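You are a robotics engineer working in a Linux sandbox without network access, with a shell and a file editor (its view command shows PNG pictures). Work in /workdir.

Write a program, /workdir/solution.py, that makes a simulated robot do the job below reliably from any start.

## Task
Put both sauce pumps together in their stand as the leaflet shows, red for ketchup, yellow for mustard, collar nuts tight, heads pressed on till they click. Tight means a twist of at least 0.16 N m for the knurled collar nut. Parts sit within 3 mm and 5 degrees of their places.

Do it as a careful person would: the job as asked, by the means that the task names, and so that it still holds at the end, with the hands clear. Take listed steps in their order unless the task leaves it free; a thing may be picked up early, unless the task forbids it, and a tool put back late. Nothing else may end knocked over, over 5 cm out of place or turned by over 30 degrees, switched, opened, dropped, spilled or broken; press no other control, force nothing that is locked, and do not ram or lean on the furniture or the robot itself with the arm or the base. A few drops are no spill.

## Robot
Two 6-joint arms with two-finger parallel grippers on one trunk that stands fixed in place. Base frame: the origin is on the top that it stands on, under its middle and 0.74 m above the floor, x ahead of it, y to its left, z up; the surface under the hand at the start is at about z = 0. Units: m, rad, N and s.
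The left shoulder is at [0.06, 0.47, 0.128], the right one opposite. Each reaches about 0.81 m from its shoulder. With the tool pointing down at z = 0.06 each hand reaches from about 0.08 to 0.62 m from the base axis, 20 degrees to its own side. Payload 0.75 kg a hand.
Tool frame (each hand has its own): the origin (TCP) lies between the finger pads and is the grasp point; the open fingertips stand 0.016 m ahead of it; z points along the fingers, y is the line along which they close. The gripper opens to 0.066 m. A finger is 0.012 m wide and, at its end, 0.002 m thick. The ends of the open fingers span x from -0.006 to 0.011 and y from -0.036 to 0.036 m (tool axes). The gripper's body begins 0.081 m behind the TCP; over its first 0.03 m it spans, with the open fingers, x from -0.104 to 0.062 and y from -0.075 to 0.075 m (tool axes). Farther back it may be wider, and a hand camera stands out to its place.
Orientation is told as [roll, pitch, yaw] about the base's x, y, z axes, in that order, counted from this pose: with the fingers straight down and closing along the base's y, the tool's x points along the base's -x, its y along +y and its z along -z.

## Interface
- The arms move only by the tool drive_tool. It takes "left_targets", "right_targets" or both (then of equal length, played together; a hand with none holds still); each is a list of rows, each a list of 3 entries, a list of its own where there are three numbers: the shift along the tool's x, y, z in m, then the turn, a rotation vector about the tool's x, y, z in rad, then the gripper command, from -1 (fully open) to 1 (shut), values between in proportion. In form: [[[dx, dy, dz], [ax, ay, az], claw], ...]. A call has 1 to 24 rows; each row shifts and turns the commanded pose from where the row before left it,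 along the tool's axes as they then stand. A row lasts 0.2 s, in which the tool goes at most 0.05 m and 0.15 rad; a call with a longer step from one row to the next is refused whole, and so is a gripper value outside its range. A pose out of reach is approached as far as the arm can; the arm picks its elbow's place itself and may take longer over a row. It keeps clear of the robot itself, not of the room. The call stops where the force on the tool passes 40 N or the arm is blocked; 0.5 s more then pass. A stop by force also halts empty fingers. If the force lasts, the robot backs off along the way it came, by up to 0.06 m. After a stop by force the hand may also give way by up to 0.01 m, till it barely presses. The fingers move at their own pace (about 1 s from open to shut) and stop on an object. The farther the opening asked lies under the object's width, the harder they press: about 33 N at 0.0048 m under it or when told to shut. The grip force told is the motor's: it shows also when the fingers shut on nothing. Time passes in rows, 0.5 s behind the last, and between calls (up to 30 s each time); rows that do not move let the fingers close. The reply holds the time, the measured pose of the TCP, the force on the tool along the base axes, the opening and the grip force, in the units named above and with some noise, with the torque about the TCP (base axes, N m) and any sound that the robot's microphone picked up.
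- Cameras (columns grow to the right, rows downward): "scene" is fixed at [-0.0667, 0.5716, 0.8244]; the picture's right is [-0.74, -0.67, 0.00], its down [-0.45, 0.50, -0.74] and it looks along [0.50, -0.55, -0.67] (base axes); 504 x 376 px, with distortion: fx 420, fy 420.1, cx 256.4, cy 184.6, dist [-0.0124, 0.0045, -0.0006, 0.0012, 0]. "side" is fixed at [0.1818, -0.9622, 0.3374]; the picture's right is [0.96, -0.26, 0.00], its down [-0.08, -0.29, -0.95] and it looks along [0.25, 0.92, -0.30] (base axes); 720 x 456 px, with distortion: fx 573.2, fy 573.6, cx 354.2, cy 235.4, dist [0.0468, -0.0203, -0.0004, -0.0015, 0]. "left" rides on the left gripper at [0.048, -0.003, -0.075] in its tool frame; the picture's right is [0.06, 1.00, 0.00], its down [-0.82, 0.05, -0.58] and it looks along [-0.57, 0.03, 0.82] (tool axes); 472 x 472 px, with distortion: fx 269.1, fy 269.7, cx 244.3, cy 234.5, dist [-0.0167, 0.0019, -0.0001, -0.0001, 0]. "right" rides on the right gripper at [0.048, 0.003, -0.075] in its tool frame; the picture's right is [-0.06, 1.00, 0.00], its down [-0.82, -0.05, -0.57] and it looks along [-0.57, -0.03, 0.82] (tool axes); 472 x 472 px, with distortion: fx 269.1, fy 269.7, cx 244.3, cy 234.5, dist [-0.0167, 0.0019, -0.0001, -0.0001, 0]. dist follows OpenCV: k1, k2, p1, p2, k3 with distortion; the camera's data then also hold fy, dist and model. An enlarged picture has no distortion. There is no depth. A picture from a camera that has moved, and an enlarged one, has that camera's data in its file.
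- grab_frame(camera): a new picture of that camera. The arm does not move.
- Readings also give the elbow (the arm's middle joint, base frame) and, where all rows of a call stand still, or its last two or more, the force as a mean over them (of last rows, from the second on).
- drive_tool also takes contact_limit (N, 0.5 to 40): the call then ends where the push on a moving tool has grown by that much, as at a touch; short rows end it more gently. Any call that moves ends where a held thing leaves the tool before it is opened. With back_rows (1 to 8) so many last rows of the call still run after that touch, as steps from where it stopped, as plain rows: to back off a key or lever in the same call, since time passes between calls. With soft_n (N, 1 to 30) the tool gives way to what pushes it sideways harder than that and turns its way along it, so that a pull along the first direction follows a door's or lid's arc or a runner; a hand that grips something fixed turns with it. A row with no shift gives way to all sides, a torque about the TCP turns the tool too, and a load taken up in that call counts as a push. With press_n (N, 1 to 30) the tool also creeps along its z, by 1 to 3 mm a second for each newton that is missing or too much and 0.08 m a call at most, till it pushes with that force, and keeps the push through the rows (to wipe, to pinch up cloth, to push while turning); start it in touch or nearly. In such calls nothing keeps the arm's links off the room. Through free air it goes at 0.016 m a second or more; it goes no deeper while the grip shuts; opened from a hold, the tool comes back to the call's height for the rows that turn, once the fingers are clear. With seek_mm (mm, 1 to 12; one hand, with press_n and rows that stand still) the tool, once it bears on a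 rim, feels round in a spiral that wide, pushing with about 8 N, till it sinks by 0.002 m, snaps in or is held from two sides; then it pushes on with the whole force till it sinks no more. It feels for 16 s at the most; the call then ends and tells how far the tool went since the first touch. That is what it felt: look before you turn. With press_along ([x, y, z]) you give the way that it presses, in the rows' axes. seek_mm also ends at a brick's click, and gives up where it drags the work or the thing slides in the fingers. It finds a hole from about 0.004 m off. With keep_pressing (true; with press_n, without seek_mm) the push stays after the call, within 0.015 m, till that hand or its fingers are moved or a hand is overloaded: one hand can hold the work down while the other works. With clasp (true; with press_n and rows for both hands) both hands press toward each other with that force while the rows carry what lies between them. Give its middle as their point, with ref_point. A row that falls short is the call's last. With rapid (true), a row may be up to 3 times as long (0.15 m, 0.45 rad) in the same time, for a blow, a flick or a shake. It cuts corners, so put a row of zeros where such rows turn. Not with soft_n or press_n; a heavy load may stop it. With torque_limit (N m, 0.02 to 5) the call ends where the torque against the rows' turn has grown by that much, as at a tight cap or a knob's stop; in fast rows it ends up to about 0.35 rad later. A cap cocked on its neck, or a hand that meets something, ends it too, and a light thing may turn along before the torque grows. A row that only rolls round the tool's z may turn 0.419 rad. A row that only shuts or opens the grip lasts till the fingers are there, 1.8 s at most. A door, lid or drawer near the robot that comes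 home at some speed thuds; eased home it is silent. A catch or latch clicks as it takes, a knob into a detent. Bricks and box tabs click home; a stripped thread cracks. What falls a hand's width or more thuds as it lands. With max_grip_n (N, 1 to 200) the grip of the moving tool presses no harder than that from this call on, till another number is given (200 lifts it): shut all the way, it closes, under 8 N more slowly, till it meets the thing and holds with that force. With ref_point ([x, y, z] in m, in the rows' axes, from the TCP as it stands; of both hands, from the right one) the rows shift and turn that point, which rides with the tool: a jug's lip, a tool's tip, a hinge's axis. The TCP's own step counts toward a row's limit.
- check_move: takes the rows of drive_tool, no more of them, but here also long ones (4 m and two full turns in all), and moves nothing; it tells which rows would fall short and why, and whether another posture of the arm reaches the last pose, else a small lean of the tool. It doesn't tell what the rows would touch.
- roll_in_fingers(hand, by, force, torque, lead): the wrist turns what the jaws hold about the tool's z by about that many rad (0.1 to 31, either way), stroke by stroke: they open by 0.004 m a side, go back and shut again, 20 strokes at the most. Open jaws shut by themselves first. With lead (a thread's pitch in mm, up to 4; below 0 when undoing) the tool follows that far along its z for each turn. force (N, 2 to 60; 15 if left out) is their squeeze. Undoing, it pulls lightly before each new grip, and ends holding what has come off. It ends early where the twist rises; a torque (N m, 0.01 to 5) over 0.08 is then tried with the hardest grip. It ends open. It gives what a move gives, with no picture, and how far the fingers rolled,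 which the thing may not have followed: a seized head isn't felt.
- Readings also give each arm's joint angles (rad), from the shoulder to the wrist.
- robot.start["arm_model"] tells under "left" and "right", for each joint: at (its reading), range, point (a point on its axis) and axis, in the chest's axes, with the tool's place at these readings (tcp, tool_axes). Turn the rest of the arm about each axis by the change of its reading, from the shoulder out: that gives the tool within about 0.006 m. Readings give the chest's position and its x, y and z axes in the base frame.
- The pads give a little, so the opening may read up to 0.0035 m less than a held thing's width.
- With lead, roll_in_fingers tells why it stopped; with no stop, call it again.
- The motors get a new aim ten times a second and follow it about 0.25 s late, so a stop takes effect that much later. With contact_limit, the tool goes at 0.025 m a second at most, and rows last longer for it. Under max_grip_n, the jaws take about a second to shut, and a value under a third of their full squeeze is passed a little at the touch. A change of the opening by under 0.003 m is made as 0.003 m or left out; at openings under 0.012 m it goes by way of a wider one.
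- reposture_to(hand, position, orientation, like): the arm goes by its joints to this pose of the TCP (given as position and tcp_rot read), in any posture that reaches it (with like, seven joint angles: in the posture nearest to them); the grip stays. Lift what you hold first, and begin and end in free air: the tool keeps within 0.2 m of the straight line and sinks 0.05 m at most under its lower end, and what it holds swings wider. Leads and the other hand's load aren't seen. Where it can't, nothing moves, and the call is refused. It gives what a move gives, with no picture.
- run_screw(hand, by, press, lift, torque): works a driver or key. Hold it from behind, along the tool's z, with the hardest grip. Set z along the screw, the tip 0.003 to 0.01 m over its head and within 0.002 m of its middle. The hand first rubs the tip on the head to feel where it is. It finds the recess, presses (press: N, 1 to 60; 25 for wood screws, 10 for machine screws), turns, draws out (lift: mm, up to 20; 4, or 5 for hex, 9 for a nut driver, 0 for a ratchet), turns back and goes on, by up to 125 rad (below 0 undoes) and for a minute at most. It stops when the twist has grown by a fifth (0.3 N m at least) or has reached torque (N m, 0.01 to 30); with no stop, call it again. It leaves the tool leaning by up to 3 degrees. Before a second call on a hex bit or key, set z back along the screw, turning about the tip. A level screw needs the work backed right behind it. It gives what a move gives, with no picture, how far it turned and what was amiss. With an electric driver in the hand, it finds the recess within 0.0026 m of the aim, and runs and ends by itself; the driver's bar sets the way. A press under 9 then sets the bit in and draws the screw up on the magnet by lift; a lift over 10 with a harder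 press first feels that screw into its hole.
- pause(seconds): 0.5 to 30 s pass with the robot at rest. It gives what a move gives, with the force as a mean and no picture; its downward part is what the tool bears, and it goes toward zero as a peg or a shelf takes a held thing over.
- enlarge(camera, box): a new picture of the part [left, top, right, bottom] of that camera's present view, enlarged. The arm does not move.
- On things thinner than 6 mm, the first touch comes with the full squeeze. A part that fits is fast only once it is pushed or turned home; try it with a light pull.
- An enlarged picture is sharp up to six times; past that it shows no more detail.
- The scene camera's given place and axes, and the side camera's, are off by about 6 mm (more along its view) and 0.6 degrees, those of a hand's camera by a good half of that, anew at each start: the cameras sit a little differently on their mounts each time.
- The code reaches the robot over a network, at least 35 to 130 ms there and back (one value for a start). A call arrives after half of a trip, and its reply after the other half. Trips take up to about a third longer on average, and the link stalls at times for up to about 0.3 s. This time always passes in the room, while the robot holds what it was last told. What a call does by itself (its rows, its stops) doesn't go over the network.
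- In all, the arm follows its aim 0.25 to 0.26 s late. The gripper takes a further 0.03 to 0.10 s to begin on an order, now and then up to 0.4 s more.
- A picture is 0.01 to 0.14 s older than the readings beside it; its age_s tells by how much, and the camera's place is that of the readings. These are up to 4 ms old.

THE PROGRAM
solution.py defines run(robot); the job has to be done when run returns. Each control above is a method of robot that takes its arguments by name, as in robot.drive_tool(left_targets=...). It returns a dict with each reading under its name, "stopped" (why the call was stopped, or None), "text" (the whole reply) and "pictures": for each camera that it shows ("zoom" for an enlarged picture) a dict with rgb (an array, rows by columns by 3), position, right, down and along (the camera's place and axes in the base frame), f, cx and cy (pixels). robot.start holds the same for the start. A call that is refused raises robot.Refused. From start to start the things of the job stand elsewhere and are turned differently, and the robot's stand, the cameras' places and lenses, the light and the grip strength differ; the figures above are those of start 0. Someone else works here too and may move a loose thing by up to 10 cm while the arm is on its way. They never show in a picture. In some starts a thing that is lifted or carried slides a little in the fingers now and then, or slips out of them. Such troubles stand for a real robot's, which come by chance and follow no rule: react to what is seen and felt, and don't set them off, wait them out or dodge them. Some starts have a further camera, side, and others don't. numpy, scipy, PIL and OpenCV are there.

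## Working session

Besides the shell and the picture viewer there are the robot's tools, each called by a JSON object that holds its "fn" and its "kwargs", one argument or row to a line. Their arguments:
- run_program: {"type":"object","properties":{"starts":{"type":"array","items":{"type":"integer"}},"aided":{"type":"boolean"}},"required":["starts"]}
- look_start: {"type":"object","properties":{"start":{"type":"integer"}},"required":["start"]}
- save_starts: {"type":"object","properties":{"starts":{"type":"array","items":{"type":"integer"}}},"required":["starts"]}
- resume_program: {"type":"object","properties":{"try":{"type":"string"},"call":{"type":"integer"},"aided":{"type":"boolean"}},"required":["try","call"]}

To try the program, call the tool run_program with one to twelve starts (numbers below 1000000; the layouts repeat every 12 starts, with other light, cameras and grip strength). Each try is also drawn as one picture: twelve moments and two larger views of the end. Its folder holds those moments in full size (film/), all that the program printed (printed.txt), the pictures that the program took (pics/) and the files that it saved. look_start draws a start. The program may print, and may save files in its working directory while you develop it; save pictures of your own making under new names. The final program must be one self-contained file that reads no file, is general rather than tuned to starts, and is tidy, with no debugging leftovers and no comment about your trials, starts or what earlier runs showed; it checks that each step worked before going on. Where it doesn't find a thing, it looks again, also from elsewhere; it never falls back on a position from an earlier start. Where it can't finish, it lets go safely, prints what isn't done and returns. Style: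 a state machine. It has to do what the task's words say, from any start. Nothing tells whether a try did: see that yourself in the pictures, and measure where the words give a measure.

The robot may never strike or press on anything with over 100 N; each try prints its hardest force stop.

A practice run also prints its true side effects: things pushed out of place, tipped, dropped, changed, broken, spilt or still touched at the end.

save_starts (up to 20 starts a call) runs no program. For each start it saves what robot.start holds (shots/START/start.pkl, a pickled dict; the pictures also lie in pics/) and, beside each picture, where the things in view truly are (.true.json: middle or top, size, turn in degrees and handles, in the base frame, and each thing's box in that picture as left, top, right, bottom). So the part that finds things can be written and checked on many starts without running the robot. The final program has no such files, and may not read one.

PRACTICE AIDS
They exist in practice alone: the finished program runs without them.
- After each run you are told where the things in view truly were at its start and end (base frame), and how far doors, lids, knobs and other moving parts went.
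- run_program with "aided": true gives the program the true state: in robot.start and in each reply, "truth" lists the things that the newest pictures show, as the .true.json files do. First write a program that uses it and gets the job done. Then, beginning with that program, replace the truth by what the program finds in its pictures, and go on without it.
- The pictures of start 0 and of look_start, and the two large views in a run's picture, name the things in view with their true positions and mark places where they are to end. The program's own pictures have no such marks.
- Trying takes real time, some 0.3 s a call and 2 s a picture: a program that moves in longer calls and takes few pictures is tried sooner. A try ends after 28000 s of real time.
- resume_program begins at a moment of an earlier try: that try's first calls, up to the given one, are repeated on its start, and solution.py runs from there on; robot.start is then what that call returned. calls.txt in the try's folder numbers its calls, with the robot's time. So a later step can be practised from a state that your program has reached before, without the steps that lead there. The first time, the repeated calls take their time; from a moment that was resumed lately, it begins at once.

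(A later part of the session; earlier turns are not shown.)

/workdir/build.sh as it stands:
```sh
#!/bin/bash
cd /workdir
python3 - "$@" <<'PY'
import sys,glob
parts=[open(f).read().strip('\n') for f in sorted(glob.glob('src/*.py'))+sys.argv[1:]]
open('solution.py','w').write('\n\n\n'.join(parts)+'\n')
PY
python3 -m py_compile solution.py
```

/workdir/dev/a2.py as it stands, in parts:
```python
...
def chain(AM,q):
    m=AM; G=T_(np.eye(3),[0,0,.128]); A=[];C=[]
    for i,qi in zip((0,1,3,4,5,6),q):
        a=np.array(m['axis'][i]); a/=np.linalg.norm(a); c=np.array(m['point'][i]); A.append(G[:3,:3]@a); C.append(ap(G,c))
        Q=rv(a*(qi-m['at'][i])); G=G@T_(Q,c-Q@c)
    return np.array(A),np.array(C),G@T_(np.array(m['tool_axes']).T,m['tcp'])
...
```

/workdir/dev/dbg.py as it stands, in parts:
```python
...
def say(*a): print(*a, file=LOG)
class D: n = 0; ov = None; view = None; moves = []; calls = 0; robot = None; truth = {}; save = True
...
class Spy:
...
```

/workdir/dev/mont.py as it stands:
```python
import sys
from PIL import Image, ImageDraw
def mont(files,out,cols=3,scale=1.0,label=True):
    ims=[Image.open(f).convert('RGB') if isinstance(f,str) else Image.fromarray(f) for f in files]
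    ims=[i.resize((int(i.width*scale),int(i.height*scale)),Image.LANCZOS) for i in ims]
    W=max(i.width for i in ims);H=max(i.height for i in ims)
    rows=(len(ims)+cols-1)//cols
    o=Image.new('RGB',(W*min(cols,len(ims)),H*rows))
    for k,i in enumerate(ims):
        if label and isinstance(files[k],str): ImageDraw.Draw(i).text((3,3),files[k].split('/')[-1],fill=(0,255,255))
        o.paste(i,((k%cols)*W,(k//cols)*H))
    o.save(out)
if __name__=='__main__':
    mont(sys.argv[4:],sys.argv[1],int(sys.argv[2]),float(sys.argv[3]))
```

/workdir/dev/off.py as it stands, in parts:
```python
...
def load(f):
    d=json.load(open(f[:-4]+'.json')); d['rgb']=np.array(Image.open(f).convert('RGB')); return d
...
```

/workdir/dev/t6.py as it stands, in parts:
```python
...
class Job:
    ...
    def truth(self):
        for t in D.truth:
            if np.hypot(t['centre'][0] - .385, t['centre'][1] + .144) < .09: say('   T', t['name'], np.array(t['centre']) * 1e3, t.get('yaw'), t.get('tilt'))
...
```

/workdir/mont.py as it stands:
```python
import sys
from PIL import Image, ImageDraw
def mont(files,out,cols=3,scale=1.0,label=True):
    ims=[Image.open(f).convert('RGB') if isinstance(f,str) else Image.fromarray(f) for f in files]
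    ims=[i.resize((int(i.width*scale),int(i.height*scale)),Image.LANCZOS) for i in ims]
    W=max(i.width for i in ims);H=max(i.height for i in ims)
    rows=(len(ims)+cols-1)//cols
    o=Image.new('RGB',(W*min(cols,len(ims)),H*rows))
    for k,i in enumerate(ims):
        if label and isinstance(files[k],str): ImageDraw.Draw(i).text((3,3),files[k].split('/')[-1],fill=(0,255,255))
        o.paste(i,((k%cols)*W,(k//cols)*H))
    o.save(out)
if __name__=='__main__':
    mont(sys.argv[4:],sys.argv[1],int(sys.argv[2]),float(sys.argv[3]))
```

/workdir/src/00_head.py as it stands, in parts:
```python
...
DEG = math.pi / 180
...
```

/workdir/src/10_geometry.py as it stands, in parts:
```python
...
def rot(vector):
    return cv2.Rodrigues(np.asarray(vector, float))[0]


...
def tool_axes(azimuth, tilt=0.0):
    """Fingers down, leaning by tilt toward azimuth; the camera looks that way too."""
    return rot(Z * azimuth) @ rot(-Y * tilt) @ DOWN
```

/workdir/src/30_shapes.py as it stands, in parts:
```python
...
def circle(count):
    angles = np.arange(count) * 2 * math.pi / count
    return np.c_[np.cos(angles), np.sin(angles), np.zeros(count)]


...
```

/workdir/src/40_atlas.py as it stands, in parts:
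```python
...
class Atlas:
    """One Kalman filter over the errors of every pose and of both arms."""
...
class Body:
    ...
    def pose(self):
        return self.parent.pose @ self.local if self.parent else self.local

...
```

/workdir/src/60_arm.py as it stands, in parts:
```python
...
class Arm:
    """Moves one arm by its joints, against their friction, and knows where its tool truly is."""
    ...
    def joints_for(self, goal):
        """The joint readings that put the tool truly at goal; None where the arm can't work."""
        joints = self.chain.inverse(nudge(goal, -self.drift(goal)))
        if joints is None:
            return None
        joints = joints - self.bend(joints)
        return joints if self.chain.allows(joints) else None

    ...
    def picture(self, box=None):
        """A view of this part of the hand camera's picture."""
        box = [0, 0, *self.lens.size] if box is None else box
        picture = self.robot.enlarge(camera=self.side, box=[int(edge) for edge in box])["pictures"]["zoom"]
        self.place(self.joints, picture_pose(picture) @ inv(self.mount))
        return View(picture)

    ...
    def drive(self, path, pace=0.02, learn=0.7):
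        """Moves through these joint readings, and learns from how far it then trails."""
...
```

View /workdir/v/a.png

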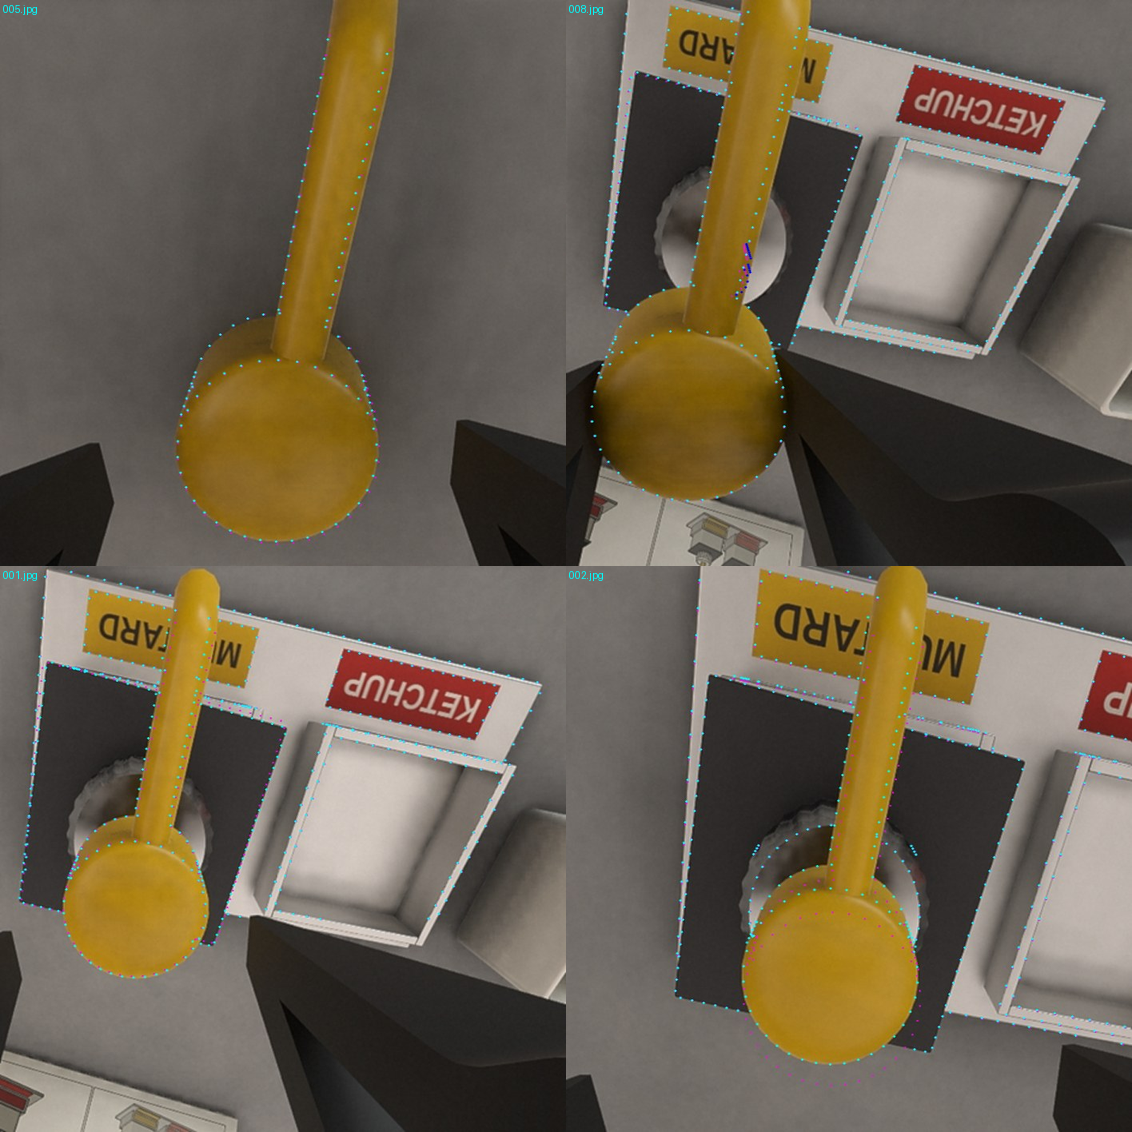

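```bash
cd /workdir
cat dev/a7.py | head -30; python3 - <<'E'
import json,numpy as np,cv2
ims=[]
for n in range(12):
    im=np.full((330,330,3),255,np.uint8); P=lambda x,y:(int(165-(y+.1)*280),int(280-x*360*280/360))
    seen=[]
    import glob
    for f in glob.glob(f'/workdir/shots/{n}/pics/*.true.json'):
        for t in json.load(open(f))['things']:
            k=(t['name'],tuple(t['centre']))
            if k in seen: continue
            seen.append(k); c=t['centre']; s=t['size']
            col=(0,0,255) if 'red' in t['name'] else (0,180,220) if 'yellow' in t['name'] else (0,150,0) if 'ball' in t['name'] else (0,0,0)
            a=np.radians(t['yaw']); R=np.array([[np.cos(a),-np.sin(a)],[np.sin(a),np.cos(a)]])
            q=[P(*(c[:2]+R@np.array([i*s[0]/2,j*s[1]/2]))) for i,j in((1,1),(1,-1),(-1,-1),(-1,1))]
            cv2.polylines(im,[np.array(q)],True,col)
    for y in(.47,-.47): cv2.circle(im,P(.06,y),4,(255,0,0),-1); cv2.circle(im,P(.06,y),int(.58*280),(255,200,200))
    cv2.circle(im,P(0,0),10,(255,0,0)); cv2.putText(im,str(n),(5,15),0,.5,(0,0,0)); ims.append(im)
cv2.imwrite('/workdir/v/a.png',np.vstack([np.hstack(ims[i:i+4]) for i in(0,4,8)]))
E
```

```text
from off import *
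def truth(n):
    T={}
    for f in glob.glob(f'shots/{n}/pics/000_*.true.json'):
        for t in json.load(open(f))['things']: T[(t['name'],round(t['centre'][0],3),round(t['centre'][1],3))]=t
    return list(T.values())
KIND={'stand':'stand','jar':'jar','lid':'lid','barrel':'barrel','ball':'ball','spring':'spring','piston':'piston','nut':'nut','head':'head'}
SEAT=dict(jar=8.5,lid=81.5,barrel=18.5,ball=124,spring=87,piston=97,nut=98,head=175)
if __name__=='__main__':
  for n in range(12):
    atlas=Atlas(); arms=[Arm(Fake(n),atlas,s) for s in('left','right')]; things=[]
    for t in truth(n):
        k=t['name'].split()[-1]; c=t['centre']; z=dict(barrel=.005,spring=.005,piston=.005,ball=.015).get(k,0)
        things.append(Thing(atlas,k,t['name'],None,flat(c[0],c[1],z,t['yaw']*DEG)@flat(0,.0215*(k=='head')),loose(1e-3,1e-3)))
    stand=[t for t in things if t.kind=='stand'][0]; out=''
    for k in SEAT:
        for p in sorted([t for t in things if t.kind==k],key=lambda t:-t.pose[1,3]):
            col='red' if apply(inv(stand.pose),p.pose[:3,3])[0]<0 else 'yellow'
            goal=stand.pose@flat(BAY_X[col]*MM,BAY_Y*MM,SEAT[k]*MM); r=[]
            for a in arms:
                c,g,g2=best_grip(things,a,p,p.pose,goal,HANDLING[k].entry*MM)
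                if c<1e9: r.append('%s%d/%d'%(a.side[0],round(math.acos(-g2[2,2])/DEG),c))
            out+=' %s%s:'%(k[:3],col[0].upper())+(','.join(r) or '--')
            p.local=goal@flat(z=dict(ball=-.1,spring=-.05).get(k,0))
    print(n,out)
```

View /workdir/v/a.png

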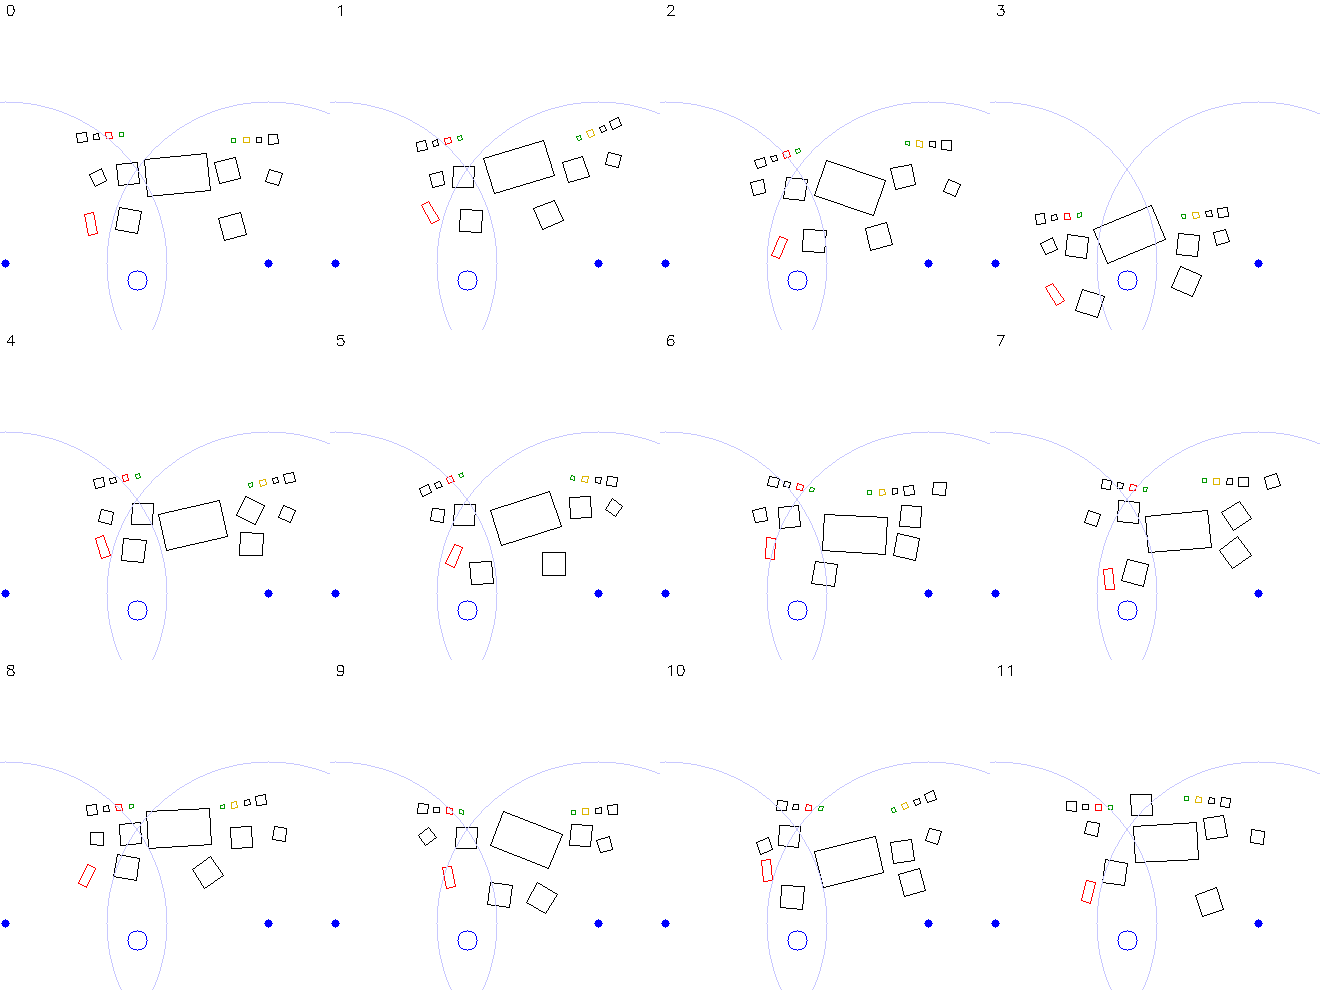

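```bash
cd /workdir && cat > dev/t7.py <<'E'
OUTLOOKS = [(45, .30, 10), (78, .30, 10), (115, .22, 0), (70, .17, 0), (20, .17, 0), (10, .32, 10), (50, .42, 20), (-15, .25, 0)]
def run(robot):
    robot = Spy(robot); atlas = Atlas(); T = []; t0 = time.time()
    for side in ('right', 'left'):
        arm = Arm(robot, atlas, side); s = 1 if side == 'right' else -1
        for b, r, t in OUTLOOKS:
            p = arm.chain.shoulder * (1, 1, 0) + rot(Z * s * b * DEG) @ X * r + Z * .32
            q = arm.joints_for(pose(p, tool_axes(s * b * DEG, t * DEG)))
            if q is None: print('no', side, b); continue
            arm.drive([q], pace=.045)
            if b != -15: arm.picture(); T.append((side, D.truth))
    pickle.dump(T, open('truth.pkl', 'wb')); say(t0, time.time())
E
./build.sh dev/dbg.py dev/t7.py
```

```text
(no output)
```

{"fn": "run_program", "kwargs": {
  "starts": [0,1,2,3,4,5,6,7,8,9,10,11],
  "aided": true
}}

```text
start 0: the program ran to its end; ended at 46 s after 30 calls; force stops 0; side effects: none; picture: runs/018_start0/film.png
truly, at the start (base frame, m): pump stand middle [0.375, -0.144, 0.021], turned -85.0 degrees; sauce jar middle [0.378, 0.032, 0.04], turned -84.0 degrees; jar lid middle [0.213, 0.03, 0.014], turned -100.0 degrees; pump barrel middle [0.508, 0.196, 0.057], turned -85.0 degrees; valve ball middle [0.52, 0.056, 0.022], turned -85.0 degrees; pump spring middle [0.512, 0.146, 0.033], turned -85.0 degrees; red piston middle [0.516, 0.1, 0.049], turned -85.0 degrees; sauce jar middle [0.391, -0.323, 0.04], turned -77.0 degrees; jar lid middle [0.191, -0.341, 0.014], turned -76.0 degrees; pump barrel middle [0.502, -0.486, 0.057], turned -89.0 degrees; valve ball middle [0.498, -0.346, 0.022], turned -89.0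 degrees; pump spring middle [0.501, -0.436, 0.033], turned -89.0 degrees; yellow piston middle [0.5, -0.39, 0.049], turned -89.0 degrees; knurled collar nut middle [0.366, 0.139, 0.013], turned -64.0 degrees; red pump head middle [0.2, 0.165, 0.012], turned -80.0 degrees; knurled collar nut middle [0.365, -0.489, 0.013], turned -108.0 degrees
truly, at the end (base frame, m): pump stand middle [0.375, -0.144, 0.021], turned -85.0 degrees; sauce jar middle [0.378, 0.032, 0.04], turned -84.0 degrees; jar lid middle [0.213, 0.03, 0.014], turned -100.0 degrees; pump barrel middle [0.508, 0.196, 0.057], turned -85.0 degrees; valve ball middle [0.52, 0.056, 0.022], turned -85.0 degrees; pump spring middle [0.512, 0.146, 0.033], turned -85.0 degrees; red piston middle [0.516, 0.1, 0.049], turned -85.0 degrees; sauce jar middle [0.391, -0.323, 0.04], turned -77.0 degrees; jar lid middle [0.191, -0.341, 0.014], turned -76.0 degrees; pump barrel middle [0.502, -0.486, 0.057], turned -89.0 degrees; valve ball middle [0.498, -0.346, 0.022], turned -89.0 degrees; pump spring middle [0.501, -0.436, 0.033], turned -89.0 degrees; yellow piston middle [0.5, -0.39, 0.049], turned -89.0 degrees; knurled collar nut middle [0.366, 0.139, 0.013], turned -64.0 degrees; red pump head middle [0.2, 0.165, 0.012], turned -80.0 degrees; knurled collar nut middle [0.365, -0.489, 0.013], turned -108.0 degrees

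start 1: the program ran to its end; ended at 48 s after 30 calls; force stops 0; side effects: none; picture: runs/018_start1/film.png
truly, at the start (base frame, m): pump stand middle [0.403, -0.186, 0.021], turned -73.0 degrees; sauce jar middle [0.368, 0.013, 0.04], turned -92.0 degrees; jar lid middle [0.21, -0.014, 0.014], turned -93.0 degrees; pump barrel middle [0.479, 0.161, 0.057], turned -79.0 degrees; valve ball middle [0.507, 0.024, 0.022], turned -79.0 degrees; pump spring middle [0.489, 0.112, 0.033], turned -79.0 degrees; red piston middle [0.498, 0.067, 0.049], turned -79.0 degrees; sauce jar middle [0.396, -0.389, 0.04], turned -73.0 degrees; jar lid middle [0.233, -0.291, 0.014], turned -67.0 degrees; pump barrel middle [0.559, -0.531, 0.057], turned -68.0 degrees; valve ball middle [0.507, -0.401, 0.022], turned -68.0 degrees; pump spring middle [0.54, -0.485, 0.033], turned -68.0 degrees; yellow piston middle [0.523, -0.442, 0.049], turned -68.0 degrees; knurled collar nut middle [0.359, 0.106, 0.013], turned -79.0 degrees; red pump head middle [0.241, 0.131, 0.012], turned -60.0 degrees; knurled collar nut middle [0.428, -0.523, 0.013], turned -104.0 degrees
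truly, at the end (base frame, m): pump stand middle [0.403, -0.186, 0.021], turned -73.0 degrees; sauce jar middle [0.368, 0.013, 0.04], turned -92.0 degrees; jar lid middle [0.21, -0.014, 0.014], turned -93.0 degrees; pump barrel middle [0.479, 0.161, 0.057], turned -79.0 degrees; valve ball middle [0.507, 0.024, 0.022], turned -79.0 degrees; pump spring middle [0.489, 0.112, 0.033], turned -79.0 degrees; red piston middle [0.498, 0.067, 0.049], turned -79.0 degrees; sauce jar middle [0.396, -0.389, 0.04], turned -73.0 degrees; jar lid middle [0.233, -0.291, 0.014], turned -67.0 degrees; pump barrel middle [0.559, -0.531, 0.057], turned -68.0 degrees; valve ball middle [0.507, -0.401, 0.022], turned -68.0 degrees; pump spring middle [0.54, -0.485, 0.033], turned -68.0 degrees; yellow piston middle [0.523, -0.442, 0.049], turned -68.0 degrees; knurled collar nut middle [0.359, 0.106, 0.013], turned -79.0 degrees; red pump head middle [0.241, 0.131, 0.012], turned -60.0 degrees; knurled collar nut middle [0.428, -0.523, 0.013], turned -104.0 degrees

start 2: the program ran to its end; ended at 45 s after 30 calls; force stops 0; side effects: none; picture: runs/018_start2/film.png
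truly, at the start (base frame, m): pump stand middle [0.329, -0.189, 0.021], turned -109.0 degrees; sauce jar middle [0.325, 0.005, 0.04], turned -97.0 degrees; jar lid middle [0.139, -0.062, 0.014], turned -93.0 degrees; pump barrel middle [0.418, 0.129, 0.057], turned -72.0 degrees; valve ball middle [0.462, -0.004, 0.022], turned -72.0 degrees; pump spring middle [0.434, 0.081, 0.033], turned -72.0 degrees; red piston middle [0.448, 0.038, 0.049], turned -72.0 degrees; sauce jar middle [0.369, -0.379, 0.04], turned -78.0 degrees; jar lid middle [0.156, -0.292, 0.014], turned -75.0 degrees; pump barrel middle [0.481, -0.534, 0.057], turned -93.0 degrees; valve ball middle [0.489, -0.394, 0.022], turned -93.0 degrees; pump spring middle [0.484, -0.484, 0.033], turned -93.0 degrees; yellow piston middle [0.486, -0.438, 0.049], turned -93.0 degrees; knurled collar nut middle [0.33, 0.138, 0.013], turned -78.0 degrees; red pump head middle [0.116, 0.062, 0.012], turned -112.0 degrees; knurled collar nut middle [0.329, -0.554, 0.013], turned -111.0 degrees
truly, at the end (base frame, m): pump stand middle [0.329, -0.189, 0.021], turned -109.0 degrees; sauce jar middle [0.325, 0.005, 0.04], turned -97.0 degrees; jar lid middle [0.139, -0.062, 0.014], turned -93.0 degrees; pump barrel middle [0.418, 0.129, 0.057], turned -72.0 degrees; valve ball middle [0.462, -0.004, 0.022], turned -72.0 degrees; pump spring middle [0.434, 0.081, 0.033], turned -72.0 degrees; red piston middle [0.448, 0.038, 0.049], turned -72.0 degrees; sauce jar middle [0.369, -0.379, 0.04], turned -78.0 degrees; jar lid middle [0.156, -0.292, 0.014], turned -75.0 degrees; pump barrel middle [0.481, -0.534, 0.057], turned -93.0 degrees; valve ball middle [0.489, -0.394, 0.022], turned -93.0 degrees;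 pump spring middle [0.484, -0.484, 0.033], turned -93.0 degrees; yellow piston middle [0.486, -0.438, 0.049], turned -93.0 degrees; knurled collar nut middle [0.33, 0.138, 0.013], turned -78.0 degrees; red pump head middle [0.116, 0.062, 0.012], turned -112.0 degrees; knurled collar nut middle [0.329, -0.554, 0.013], turned -111.0 degrees

start 3: the program ran to its end; ended at 46 s after 30 calls; force stops 0; side effects: none; picture: runs/018_start3/film.png
truly, at the start (base frame, m): pump stand middle [0.163, -0.008, 0.021], turned -68.0 degrees; sauce jar middle [0.12, 0.179, 0.04], turned -97.0 degrees; jar lid middle [-0.083, 0.132, 0.014], turned -108.0 degrees; pump barrel middle [0.218, 0.309, 0.057], turned -84.0 degrees; valve ball middle [0.232, 0.169, 0.022], turned -84.0 degrees; pump spring middle [0.223, 0.259, 0.033], turned -84.0 degrees; red piston middle [0.227, 0.213, 0.049], turned -84.0 degrees; sauce jar middle [0.125, -0.217, 0.04], turned -96.0 degrees; jar lid middle [-0.005, -0.213, 0.014], turned -113.0 degrees; pump barrel middle [0.241, -0.342, 0.057], turned -84.0 degrees; valve ball middle [0.226, -0.203, 0.022], turned -84.0 degrees; pump spring middle [0.236, -0.293, 0.033], turned -84.0 degrees; yellow piston middle [0.231, -0.247, 0.049], turned -84.0 degrees; knurled collar nut middle [0.12, 0.279, 0.013], turned -66.0 degrees; red pump head middle [-0.051, 0.258, 0.012], turned -58.0 degrees; knurled collar nut middle [0.153, -0.336, 0.013], turned -74.0 degrees
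truly, at the end (base frame, m): pump stand middle [0.163, -0.008, 0.021], turned -68.0 degrees; sauce jar middle [0.12, 0.179, 0.04], turned -97.0 degrees; jar lid middle [-0.083, 0.132, 0.014], turned -108.0 degrees; pump barrel middle [0.218, 0.309, 0.057], turned -84.0 degrees; valve ball middle [0.232, 0.169, 0.022], turned -84.0 degrees; pump spring middle [0.223, 0.259, 0.033], turned -84.0 degrees; red piston middle [0.227, 0.213, 0.049], turned -84.0 degrees; sauce jar middle [0.125, -0.217, 0.04], turned -96.0 degrees; jar lid middle [-0.005, -0.213, 0.014], turned -113.0 degrees; pump barrel middle [0.241, -0.342, 0.057], turned -84.0 degrees; valve ball middle [0.226, -0.203, 0.022], turned -84.0 degrees; pump spring middle [0.236, -0.293, 0.033], turned -84.0 degrees; yellow piston middle [0.231, -0.247, 0.049], turned -84.0 degrees; knurled collar nut middle [0.12, 0.279, 0.013], turned -66.0 degrees; red pump head middle [-0.051, 0.258, 0.012], turned -58.0 degrees; knurled collar nut middle [0.153, -0.336, 0.013], turned -74.0 degrees

start 4: the program ran to its end; ended at 46 s after 30 calls; force stops 0; side effects: none; picture: runs/018_start4/film.png
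truly, at the start (base frame, m): pump stand middle [0.302, -0.199, 0.021], turned -77.0 degrees; sauce jar middle [0.343, -0.02, 0.04], turned -92.0 degrees; jar lid middle [0.213, 0.011, 0.014], turned -96.0 degrees; pump barrel middle [0.454, 0.135, 0.057], turned -80.0 degrees; valve ball middle [0.479, -0.003, 0.022], turned -80.0 degrees; pump spring middle [0.463, 0.086, 0.033], turned -80.0 degrees; red piston middle [0.471, 0.041, 0.049], turned -80.0 degrees; sauce jar middle [0.354, -0.405, 0.04], turned -115.0 degrees; jar lid middle [0.235, -0.409, 0.014], turned -92.0 degrees; pump barrel middle [0.472, -0.544, 0.057], turned -79.0 degrees; valve ball middle [0.446, -0.406, 0.022], turned -79.0 degrees; pump spring middle [0.463, -0.494, 0.033], turned -79.0 degrees; yellow piston middle [0.455, -0.449, 0.049], turned -79.0 degrees; knurled collar nut middle [0.332, 0.11, 0.013], turned -103.0 degrees; red pump head middle [0.224, 0.122, 0.012], turned -72.0 degrees; knurled collar nut middle [0.343, -0.536, 0.013], turned -111.0 degrees
truly, at the end (base frame, m): pump stand middle [0.302, -0.199, 0.021], turned -77.0 degrees; sauce jar middle [0.343, -0.02, 0.04], turned -92.0 degrees; jar lid middle [0.213, 0.011, 0.014], turned -96.0 degrees; pump barrel middle [0.454, 0.135, 0.057], turned -80.0 degrees; valve ball middle [0.479, -0.003, 0.022], turned -80.0 degrees; pump spring middle [0.463, 0.086, 0.033], turned -80.0 degrees; red piston middle [0.471, 0.041, 0.049], turned -80.0 degrees; sauce jar middle [0.354, -0.405, 0.04], turned -115.0 degrees; jar lid middle [0.235, -0.409, 0.014], turned -92.0 degrees; pump barrel middle [0.472, -0.544, 0.057], turned -79.0 degrees; valve ball middle [0.446, -0.406, 0.022], turned -79.0 degrees; pump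 spring middle [0.463, -0.494, 0.033], turned -79.0 degrees; yellow piston middle [0.455, -0.449, 0.049], turned -79.0 degrees; knurled collar nut middle [0.332, 0.11, 0.013], turned -103.0 degrees; red pump head middle [0.224, 0.122, 0.012], turned -72.0 degrees; knurled collar nut middle [0.343, -0.536, 0.013], turned -111.0 degrees

start 5: the program ran to its end; ended at 48 s after 30 calls; force stops 0; side effects: none; picture: runs/018_start5/film.png
truly, at the start (base frame, m): pump stand middle [0.326, -0.21, 0.021], turned -72.0 degrees; sauce jar middle [0.339, 0.009, 0.04], turned -92.0 degrees; jar lid middle [0.132, -0.052, 0.014], turned -86.0 degrees; pump barrel middle [0.427, 0.148, 0.057], turned -66.0 degrees; valve ball middle [0.482, 0.02, 0.022], turned -66.0 degrees; pump spring middle [0.447, 0.102, 0.033], turned -66.0 degrees; red piston middle [0.465, 0.06, 0.049], turned -66.0 degrees; sauce jar middle [0.366, -0.405, 0.04], turned -86.0 degrees; jar lid middle [0.164, -0.31, 0.014], turned -90.0 degrees; pump barrel middle [0.459, -0.518, 0.057], turned -95.0 degrees; valve ball middle [0.471, -0.378, 0.022], turned -95.0 degrees; pump spring middle [0.463, -0.468, 0.033], turned -95.0 degrees; yellow piston middle [0.467, -0.422, 0.049], turned -95.0 degrees; knurled collar nut middle [0.339, 0.104, 0.013], turned -96.0 degrees; red pump head middle [0.194, 0.046, 0.012], turned -113.0 degrees; knurled collar nut middle [0.365, -0.525, 0.013], turned -126.0 degrees
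truly, at the end (base frame, m): pump stand middle [0.326, -0.21, 0.021], turned -72.0 degrees; sauce jar middle [0.339, 0.009, 0.04], turned -92.0 degrees; jar lid middle [0.132, -0.052, 0.014], turned -86.0 degrees; pump barrel middle [0.427, 0.148, 0.057], turned -66.0 degrees; valve ball middle [0.482, 0.02, 0.022], turned -66.0 degrees; pump spring middle [0.447, 0.102, 0.033], turned -66.0 degrees; red piston middle [0.465, 0.06, 0.049], turned -66.0 degrees; sauce jar middle [0.366, -0.405, 0.04], turned -86.0 degrees; jar lid middle [0.164, -0.31, 0.014], turned -90.0 degrees; pump barrel middle [0.459, -0.518, 0.057], turned -95.0 degrees; valve ball middle [0.471, -0.378, 0.022], turned -95.0 degrees; pump spring middle [0.463, -0.468, 0.033], turned -95.0 degrees; yellow piston middle [0.467, -0.422, 0.049], turned -95.0 degrees; knurled collar nut middle [0.339, 0.104, 0.013], turned -96.0 degrees; red pump head middle [0.194, 0.046, 0.012], turned -113.0 degrees; knurled collar nut middle [0.365, -0.525, 0.013], turned -126.0 degrees

start 6: the program ran to its end; ended at 46 s after 30 calls; force stops 0; side effects: none; picture: runs/018_start6/film.png
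truly, at the start (base frame, m): pump stand middle [0.271, -0.207, 0.021], turned -93.0 degrees; sauce jar middle [0.332, 0.027, 0.04], turned -85.0 degrees; jar lid middle [0.129, -0.099, 0.014], turned -99.0 degrees; pump barrel middle [0.456, 0.084, 0.057], turned -101.0 degrees; valve ball middle [0.43, -0.053, 0.022], turned -101.0 degrees; pump spring middle [0.447, 0.035, 0.033], turned -101.0 degrees; red piston middle [0.438, -0.01, 0.049], turned -101.0 degrees; sauce jar middle [0.334, -0.407, 0.04], turned -93.0 degrees; jar lid middle [0.225, -0.39, 0.014], turned -101.0 degrees; pump barrel middle [0.427, -0.4, 0.057], turned -87.0 degrees; valve ball middle [0.419, -0.26, 0.022], turned -87.0 degrees; pump spring middle [0.424, -0.35, 0.033], turned -87.0 degrees; yellow piston middle [0.421, -0.304, 0.049], turned -87.0 degrees; knurled collar nut middle [0.338, 0.131, 0.013], turned -79.0 degrees; red pump head middle [0.219, 0.095, 0.012], turned -93.0 degrees; knurled collar nut middle [0.433, -0.509, 0.013], turned -92.0 degrees
truly, at the end (base frame, m): pump stand middle [0.271, -0.207, 0.021], turned -93.0 degrees; sauce jar middle [0.332, 0.027, 0.04], turned -85.0 degrees; jar lid middle [0.129, -0.099, 0.014], turned -99.0 degrees; pump barrel middle [0.456, 0.084, 0.057], turned -101.0 degrees; valve ball middle [0.43, -0.053, 0.022], turned -101.0 degrees; pump spring middle [0.447, 0.035, 0.033], turned -101.0 degrees; red piston middle [0.438, -0.01, 0.049], turned -101.0 degrees; sauce jar middle [0.334, -0.407, 0.04], turned -93.0 degrees; jar lid middle [0.225, -0.39, 0.014], turned -101.0 degrees; pump barrel middle [0.427, -0.4, 0.057], turned -87.0 degrees; valve ball middle [0.419, -0.26, 0.022], turned -87.0 degrees; pump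 spring middle [0.424, -0.35, 0.033], turned -87.0 degrees; yellow piston middle [0.421, -0.304, 0.049], turned -87.0 degrees; knurled collar nut middle [0.338, 0.131, 0.013], turned -79.0 degrees; red pump head middle [0.219, 0.095, 0.012], turned -93.0 degrees; knurled collar nut middle [0.433, -0.509, 0.013], turned -92.0 degrees

start 7: the program ran to its end; ended at 46 s after 30 calls; force stops 0; side effects: none; picture: runs/018_start7/film.png
truly, at the start (base frame, m): pump stand middle [0.279, -0.183, 0.021], turned -85.0 degrees; sauce jar middle [0.35, -0.005, 0.04], turned -93.0 degrees; jar lid middle [0.133, -0.029, 0.014], turned -105.0 degrees; pump barrel middle [0.449, 0.073, 0.057], turned -97.0 degrees; valve ball middle [0.431, -0.065, 0.022], turned -97.0 degrees; pump spring middle [0.443, 0.024, 0.033], turned -97.0 degrees; red piston middle [0.437, -0.022, 0.049], turned -97.0 degrees; sauce jar middle [0.337, -0.391, 0.04], turned -56.0 degrees; jar lid middle [0.205, -0.387, 0.014], turned -54.0 degrees; pump barrel middle [0.458, -0.417, 0.057], turned -91.0 degrees; valve ball middle [0.461, -0.277, 0.022], turned -91.0 degrees; pump spring middle [0.459, -0.367, 0.033], turned -91.0 degrees; yellow piston middle [0.46, -0.321, 0.049], turned -91.0 degrees; knurled collar nut middle [0.326, 0.123, 0.013], turned -109.0 degrees; red pump head middle [0.11, 0.065, 0.012], turned -86.0 degrees; knurled collar nut middle [0.459, -0.518, 0.013], turned -74.0 degrees
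truly, at the end (base frame, m): pump stand middle [0.279, -0.183, 0.021], turned -85.0 degrees; sauce jar middle [0.35, -0.005, 0.04], turned -93.0 degrees; jar lid middle [0.133, -0.029, 0.014], turned -105.0 degrees; pump barrel middle [0.449, 0.073, 0.057], turned -97.0 degrees; valve ball middle [0.431, -0.065, 0.022], turned -97.0 degrees; pump spring middle [0.443, 0.024, 0.033], turned -97.0 degrees; red piston middle [0.437, -0.022, 0.049], turned -97.0 degrees; sauce jar middle [0.337, -0.391, 0.04], turned -56.0 degrees; jar lid middle [0.205, -0.387, 0.014], turned -54.0 degrees; pump barrel middle [0.458, -0.417, 0.057], turned -91.0 degrees; valve ball middle [0.461, -0.277, 0.022], turned -91.0 degrees; pump spring middle [0.459, -0.367, 0.033], turned -91.0 degrees; yellow piston middle [0.46, -0.321, 0.049], turned -91.0 degrees; knurled collar nut middle [0.326, 0.123, 0.013], turned -109.0 degrees; red pump head middle [0.11, 0.065, 0.012], turned -86.0 degrees; knurled collar nut middle [0.459, -0.518, 0.013], turned -74.0 degrees

start 8: the program ran to its end; ended at 46 s after 30 calls; force stops 0; side effects: none; picture: runs/018_start8/film.png
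truly, at the start (base frame, m): pump stand middle [0.399, -0.15, 0.021], turned -87.0 degrees; sauce jar middle [0.378, 0.024, 0.04], turned -86.0 degrees; jar lid middle [0.259, 0.036, 0.014], turned -100.0 degrees; pump barrel middle [0.464, 0.16, 0.057], turned -84.0 degrees; valve ball middle [0.478, 0.02, 0.022], turned -84.0 degrees; pump spring middle [0.469, 0.11, 0.033], turned -84.0 degrees; red piston middle [0.473, 0.064, 0.049], turned -84.0 degrees; sauce jar middle [0.365, -0.372, 0.04], turned -88.0 degrees; jar lid middle [0.241, -0.252, 0.014], turned -56.0 degrees; pump barrel middle [0.499, -0.443, 0.057], turned -81.0 degrees; valve ball middle [0.476, -0.305, 0.022], turned -81.0 degrees; pump spring middle [0.49, -0.394, 0.033], turned -81.0 degrees; yellow piston middle [0.483, -0.348, 0.049], turned -81.0 degrees; knurled collar nut middle [0.362, 0.143, 0.013], turned -91.0 degrees; red pump head middle [0.228, 0.179, 0.012], turned -115.0 degrees; knurled collar nut middle [0.378, -0.509, 0.013], turned -98.0 degrees
truly, at the end (base frame, m): pump stand middle [0.399, -0.15, 0.021], turned -87.0 degrees; sauce jar middle [0.378, 0.024, 0.04], turned -86.0 degrees; jar lid middle [0.259, 0.036, 0.014], turned -100.0 degrees; pump barrel middle [0.464, 0.16, 0.057], turned -84.0 degrees; valve ball middle [0.478, 0.02, 0.022], turned -84.0 degrees; pump spring middle [0.469, 0.11, 0.033], turned -84.0 degrees; red piston middle [0.473, 0.064, 0.049], turned -84.0 degrees; sauce jar middle [0.365, -0.372, 0.04], turned -88.0 degrees; jar lid middle [0.241, -0.252, 0.014], turned -56.0 degrees; pump barrel middle [0.499, -0.443, 0.057], turned -81.0 degrees; valve ball middle [0.476, -0.305, 0.022], turned -81.0 degrees; pump spring middle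 [0.49, -0.394, 0.033], turned -81.0 degrees; yellow piston middle [0.483, -0.348, 0.049], turned -81.0 degrees; knurled collar nut middle [0.362, 0.143, 0.013], turned -91.0 degrees; red pump head middle [0.228, 0.179, 0.012], turned -115.0 degrees; knurled collar nut middle [0.378, -0.509, 0.013], turned -98.0 degrees

start 9: the program ran to its end; ended at 48 s after 30 calls; force stops 0; side effects: none; picture: runs/018_start9/film.png
truly, at the start (base frame, m): pump stand middle [0.357, -0.211, 0.021], turned -112.0 degrees; sauce jar middle [0.364, 0.002, 0.04], turned -91.0 degrees; jar lid middle [0.16, -0.117, 0.014], turned -98.0 degrees; pump barrel middle [0.468, 0.158, 0.057], turned -95.0 degrees; valve ball middle [0.457, 0.019, 0.022], turned -95.0 degrees; pump spring middle [0.464, 0.109, 0.033], turned -95.0 degrees; red piston middle [0.461, 0.063, 0.049], turned -95.0 degrees; sauce jar middle [0.373, -0.407, 0.04], turned -94.0 degrees; jar lid middle [0.149, -0.267, 0.014], turned -120.0 degrees; pump barrel middle [0.465, -0.52, 0.057], turned -86.0 degrees; valve ball middle [0.456, -0.38, 0.022], turned -86.0 degrees; pump spring middle [0.462, -0.47, 0.033], turned -86.0 degrees; yellow piston middle [0.459, -0.424, 0.049], turned -86.0 degrees; knurled collar nut middle [0.37, 0.142, 0.013], turned -53.0 degrees; red pump head middle [0.224, 0.065, 0.012], turned -80.0 degrees; knurled collar nut middle [0.34, -0.492, 0.013], turned -76.0 degrees
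truly, at the end (base frame, m): pump stand middle [0.357, -0.211, 0.021], turned -112.0 degrees; sauce jar middle [0.364, 0.002, 0.04], turned -91.0 degrees; jar lid middle [0.16, -0.117, 0.014], turned -98.0 degrees; pump barrel middle [0.468, 0.158, 0.057], turned -95.0 degrees; valve ball middle [0.457, 0.019, 0.022], turned -95.0 degrees; pump spring middle [0.464, 0.109, 0.033], turned -95.0 degrees; red piston middle [0.461, 0.063, 0.049], turned -95.0 degrees; sauce jar middle [0.373, -0.407, 0.04], turned -94.0 degrees; jar lid middle [0.149, -0.267, 0.014], turned -120.0 degrees; pump barrel middle [0.465, -0.52, 0.057], turned -86.0 degrees; valve ball middle [0.456, -0.38, 0.022], turned -86.0 degrees; pump spring middle [0.462, -0.47, 0.033], turned -86.0 degrees; yellow piston middle [0.459, -0.424, 0.049], turned -86.0 degrees; knurled collar nut middle [0.37, 0.142, 0.013], turned -53.0 degrees; red pump head middle [0.224, 0.065, 0.012], turned -80.0 degrees; knurled collar nut middle [0.34, -0.492, 0.013], turned -76.0 degrees

start 10: the program ran to its end; ended at 47 s after 30 calls; force stops 0; side effects: none; picture: runs/018_start10/film.png
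truly, at the start (base frame, m): pump stand middle [0.279, -0.186, 0.021], turned -76.0 degrees; sauce jar middle [0.37, 0.027, 0.04], turned -95.0 degrees; jar lid middle [0.153, 0.017, 0.014], turned -94.0 degrees; pump barrel middle [0.479, 0.054, 0.057], turned -94.0 degrees; valve ball middle [0.469, -0.086, 0.022], turned -94.0 degrees; pump spring middle [0.475, 0.004, 0.033], turned -94.0 degrees; red piston middle [0.472, -0.042, 0.049], turned -94.0 degrees; sauce jar middle [0.316, -0.377, 0.04], turned -82.0 degrees; jar lid middle [0.206, -0.411, 0.014], turned -75.0 degrees; pump barrel middle [0.511, -0.477, 0.057], turned -71.0 degrees; valve ball middle [0.464, -0.345, 0.022], turned -71.0 degrees; pump spring middle [0.494, -0.43, 0.033], turned -71.0 degrees; yellow piston middle [0.479, -0.386, 0.049], turned -71.0 degrees; knurled collar nut middle [0.336, 0.116, 0.013], turned -68.0 degrees; red pump head middle [0.247, 0.107, 0.012], turned -83.0 degrees; knurled collar nut middle [0.371, -0.488, 0.013], turned -108.0 degrees
truly, at the end (base frame, m): pump stand middle [0.279, -0.186, 0.021], turned -76.0 degrees; sauce jar middle [0.37, 0.027, 0.04], turned -95.0 degrees; jar lid middle [0.153, 0.017, 0.014], turned -94.0 degrees; pump barrel middle [0.479, 0.054, 0.057], turned -94.0 degrees; valve ball middle [0.469, -0.086, 0.022], turned -94.0 degrees; pump spring middle [0.475, 0.004, 0.033], turned -94.0 degrees; red piston middle [0.472, -0.042, 0.049], turned -94.0 degrees; sauce jar middle [0.316, -0.377, 0.04], turned -82.0 degrees; jar lid middle [0.206, -0.411, 0.014], turned -75.0 degrees; pump barrel middle [0.511, -0.477, 0.057], turned -71.0 degrees; valve ball middle [0.464, -0.345, 0.022], turned -71.0 degrees; pump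 spring middle [0.494, -0.43, 0.033], turned -71.0 degrees; yellow piston middle [0.479, -0.386, 0.049], turned -71.0 degrees; knurled collar nut middle [0.336, 0.116, 0.013], turned -68.0 degrees; red pump head middle [0.247, 0.107, 0.012], turned -83.0 degrees; knurled collar nut middle [0.371, -0.488, 0.013], turned -108.0 degrees

start 11: the program ran to its end; ended at 47 s after 30 calls; force stops 0; side effects: none; picture: runs/018_start11/film.png
truly, at the start (base frame, m): pump stand middle [0.347, -0.139, 0.021], turned -87.0 degrees; sauce jar middle [0.482, -0.051, 0.04], turned -88.0 degrees; jar lid middle [0.24, 0.043, 0.014], turned -99.0 degrees; pump barrel middle [0.477, 0.198, 0.057], turned -92.0 degrees; valve ball middle [0.473, 0.058, 0.022], turned -92.0 degrees; pump spring middle [0.475, 0.148, 0.033], turned -92.0 degrees; red piston middle [0.474, 0.102, 0.049], turned -92.0 degrees; sauce jar middle [0.402, -0.315, 0.04], turned -81.0 degrees; jar lid middle [0.135, -0.294, 0.014], turned -71.0 degrees; pump barrel middle [0.492, -0.352, 0.057], turned -96.0 degrees; valve ball middle [0.506, -0.212, 0.022], turned -96.0 degrees; pump spring middle [0.497, -0.302, 0.033], turned -96.0 degrees; yellow piston middle [0.501, -0.256, 0.049], turned -96.0 degrees; knurled collar nut middle [0.397, 0.124, 0.013], turned -102.0 degrees; red pump head middle [0.172, 0.137, 0.012], turned -104.0 degrees; knurled collar nut middle [0.368, -0.466, 0.013], turned -96.0 degrees
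truly, at the end (base frame, m): pump stand middle [0.347, -0.139, 0.021], turned -87.0 degrees; sauce jar middle [0.482, -0.051, 0.04], turned -88.0 degrees; jar lid middle [0.24, 0.043, 0.014], turned -99.0 degrees; pump barrel middle [0.477, 0.198, 0.057], turned -92.0 degrees; valve ball middle [0.473, 0.058, 0.022], turned -92.0 degrees; pump spring middle [0.475, 0.148, 0.033], turned -92.0 degrees; red piston middle [0.474, 0.102, 0.049], turned -92.0 degrees; sauce jar middle [0.402, -0.315, 0.04], turned -81.0 degrees; jar lid middle [0.135, -0.294, 0.014], turned -71.0 degrees; pump barrel middle [0.492, -0.352, 0.057], turned -96.0 degrees; valve ball middle [0.506, -0.212, 0.022], turned -96.0 degrees; pump spring middle [0.497, -0.302, 0.033], turned -96.0 degrees; yellow piston middle [0.501, -0.256, 0.049], turned -96.0 degrees; knurled collar nut middle [0.397, 0.124, 0.013], turned -102.0 degrees; red pump head middle [0.172, 0.137, 0.012], turned -104.0 degrees; knurled collar nut middle [0.368, -0.466, 0.013], turned -96.0 degrees
```

```bash
cd /workdir; for d in runs/01[89]* runs/02*; do echo $d $(tail -1 $d/log.txt) $(cat $d/printed.txt); done
```

```text
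runs/018_start0 1798901806.6925547 1798901875.925235
runs/018_start1 1798901745.4719288 1798901810.687329
runs/018_start10 1798901745.4837506 1798901813.5385463
runs/018_start11 1798901745.44947 1798901815.2250667
runs/018_start2 1798901775.755316 1798901848.8354108
runs/018_start3 1798901805.0102856 1798901873.5696259
runs/018_start4 1798901775.5401893 1798901843.4163845
runs/018_start5 1798901759.0692477 1798901829.8906763
runs/018_start6 1798901738.6143544 1798901805.608667
runs/018_start7 1798901775.6946397 1798901846.3408816
runs/018_start8 1798901806.6874876 1798901871.9520612
runs/018_start9 1798901785.9787045 1798901857.3276424
runs/02*tail: cannot open 'runs/02*/log.txt' for reading: No such file or directory
cat: 'runs/02*/printed.txt': No such file or directory
```

```bash
cd /workdir
python3 mont.py v/a.png 5 0.55 $(ls runs/018_start5/pics/*_zoom.png) ; python3 mont.py v/b.png 5 0.55 $(ls runs/018_start3/pics/*_zoom.png)
```

```text
(no output)
```

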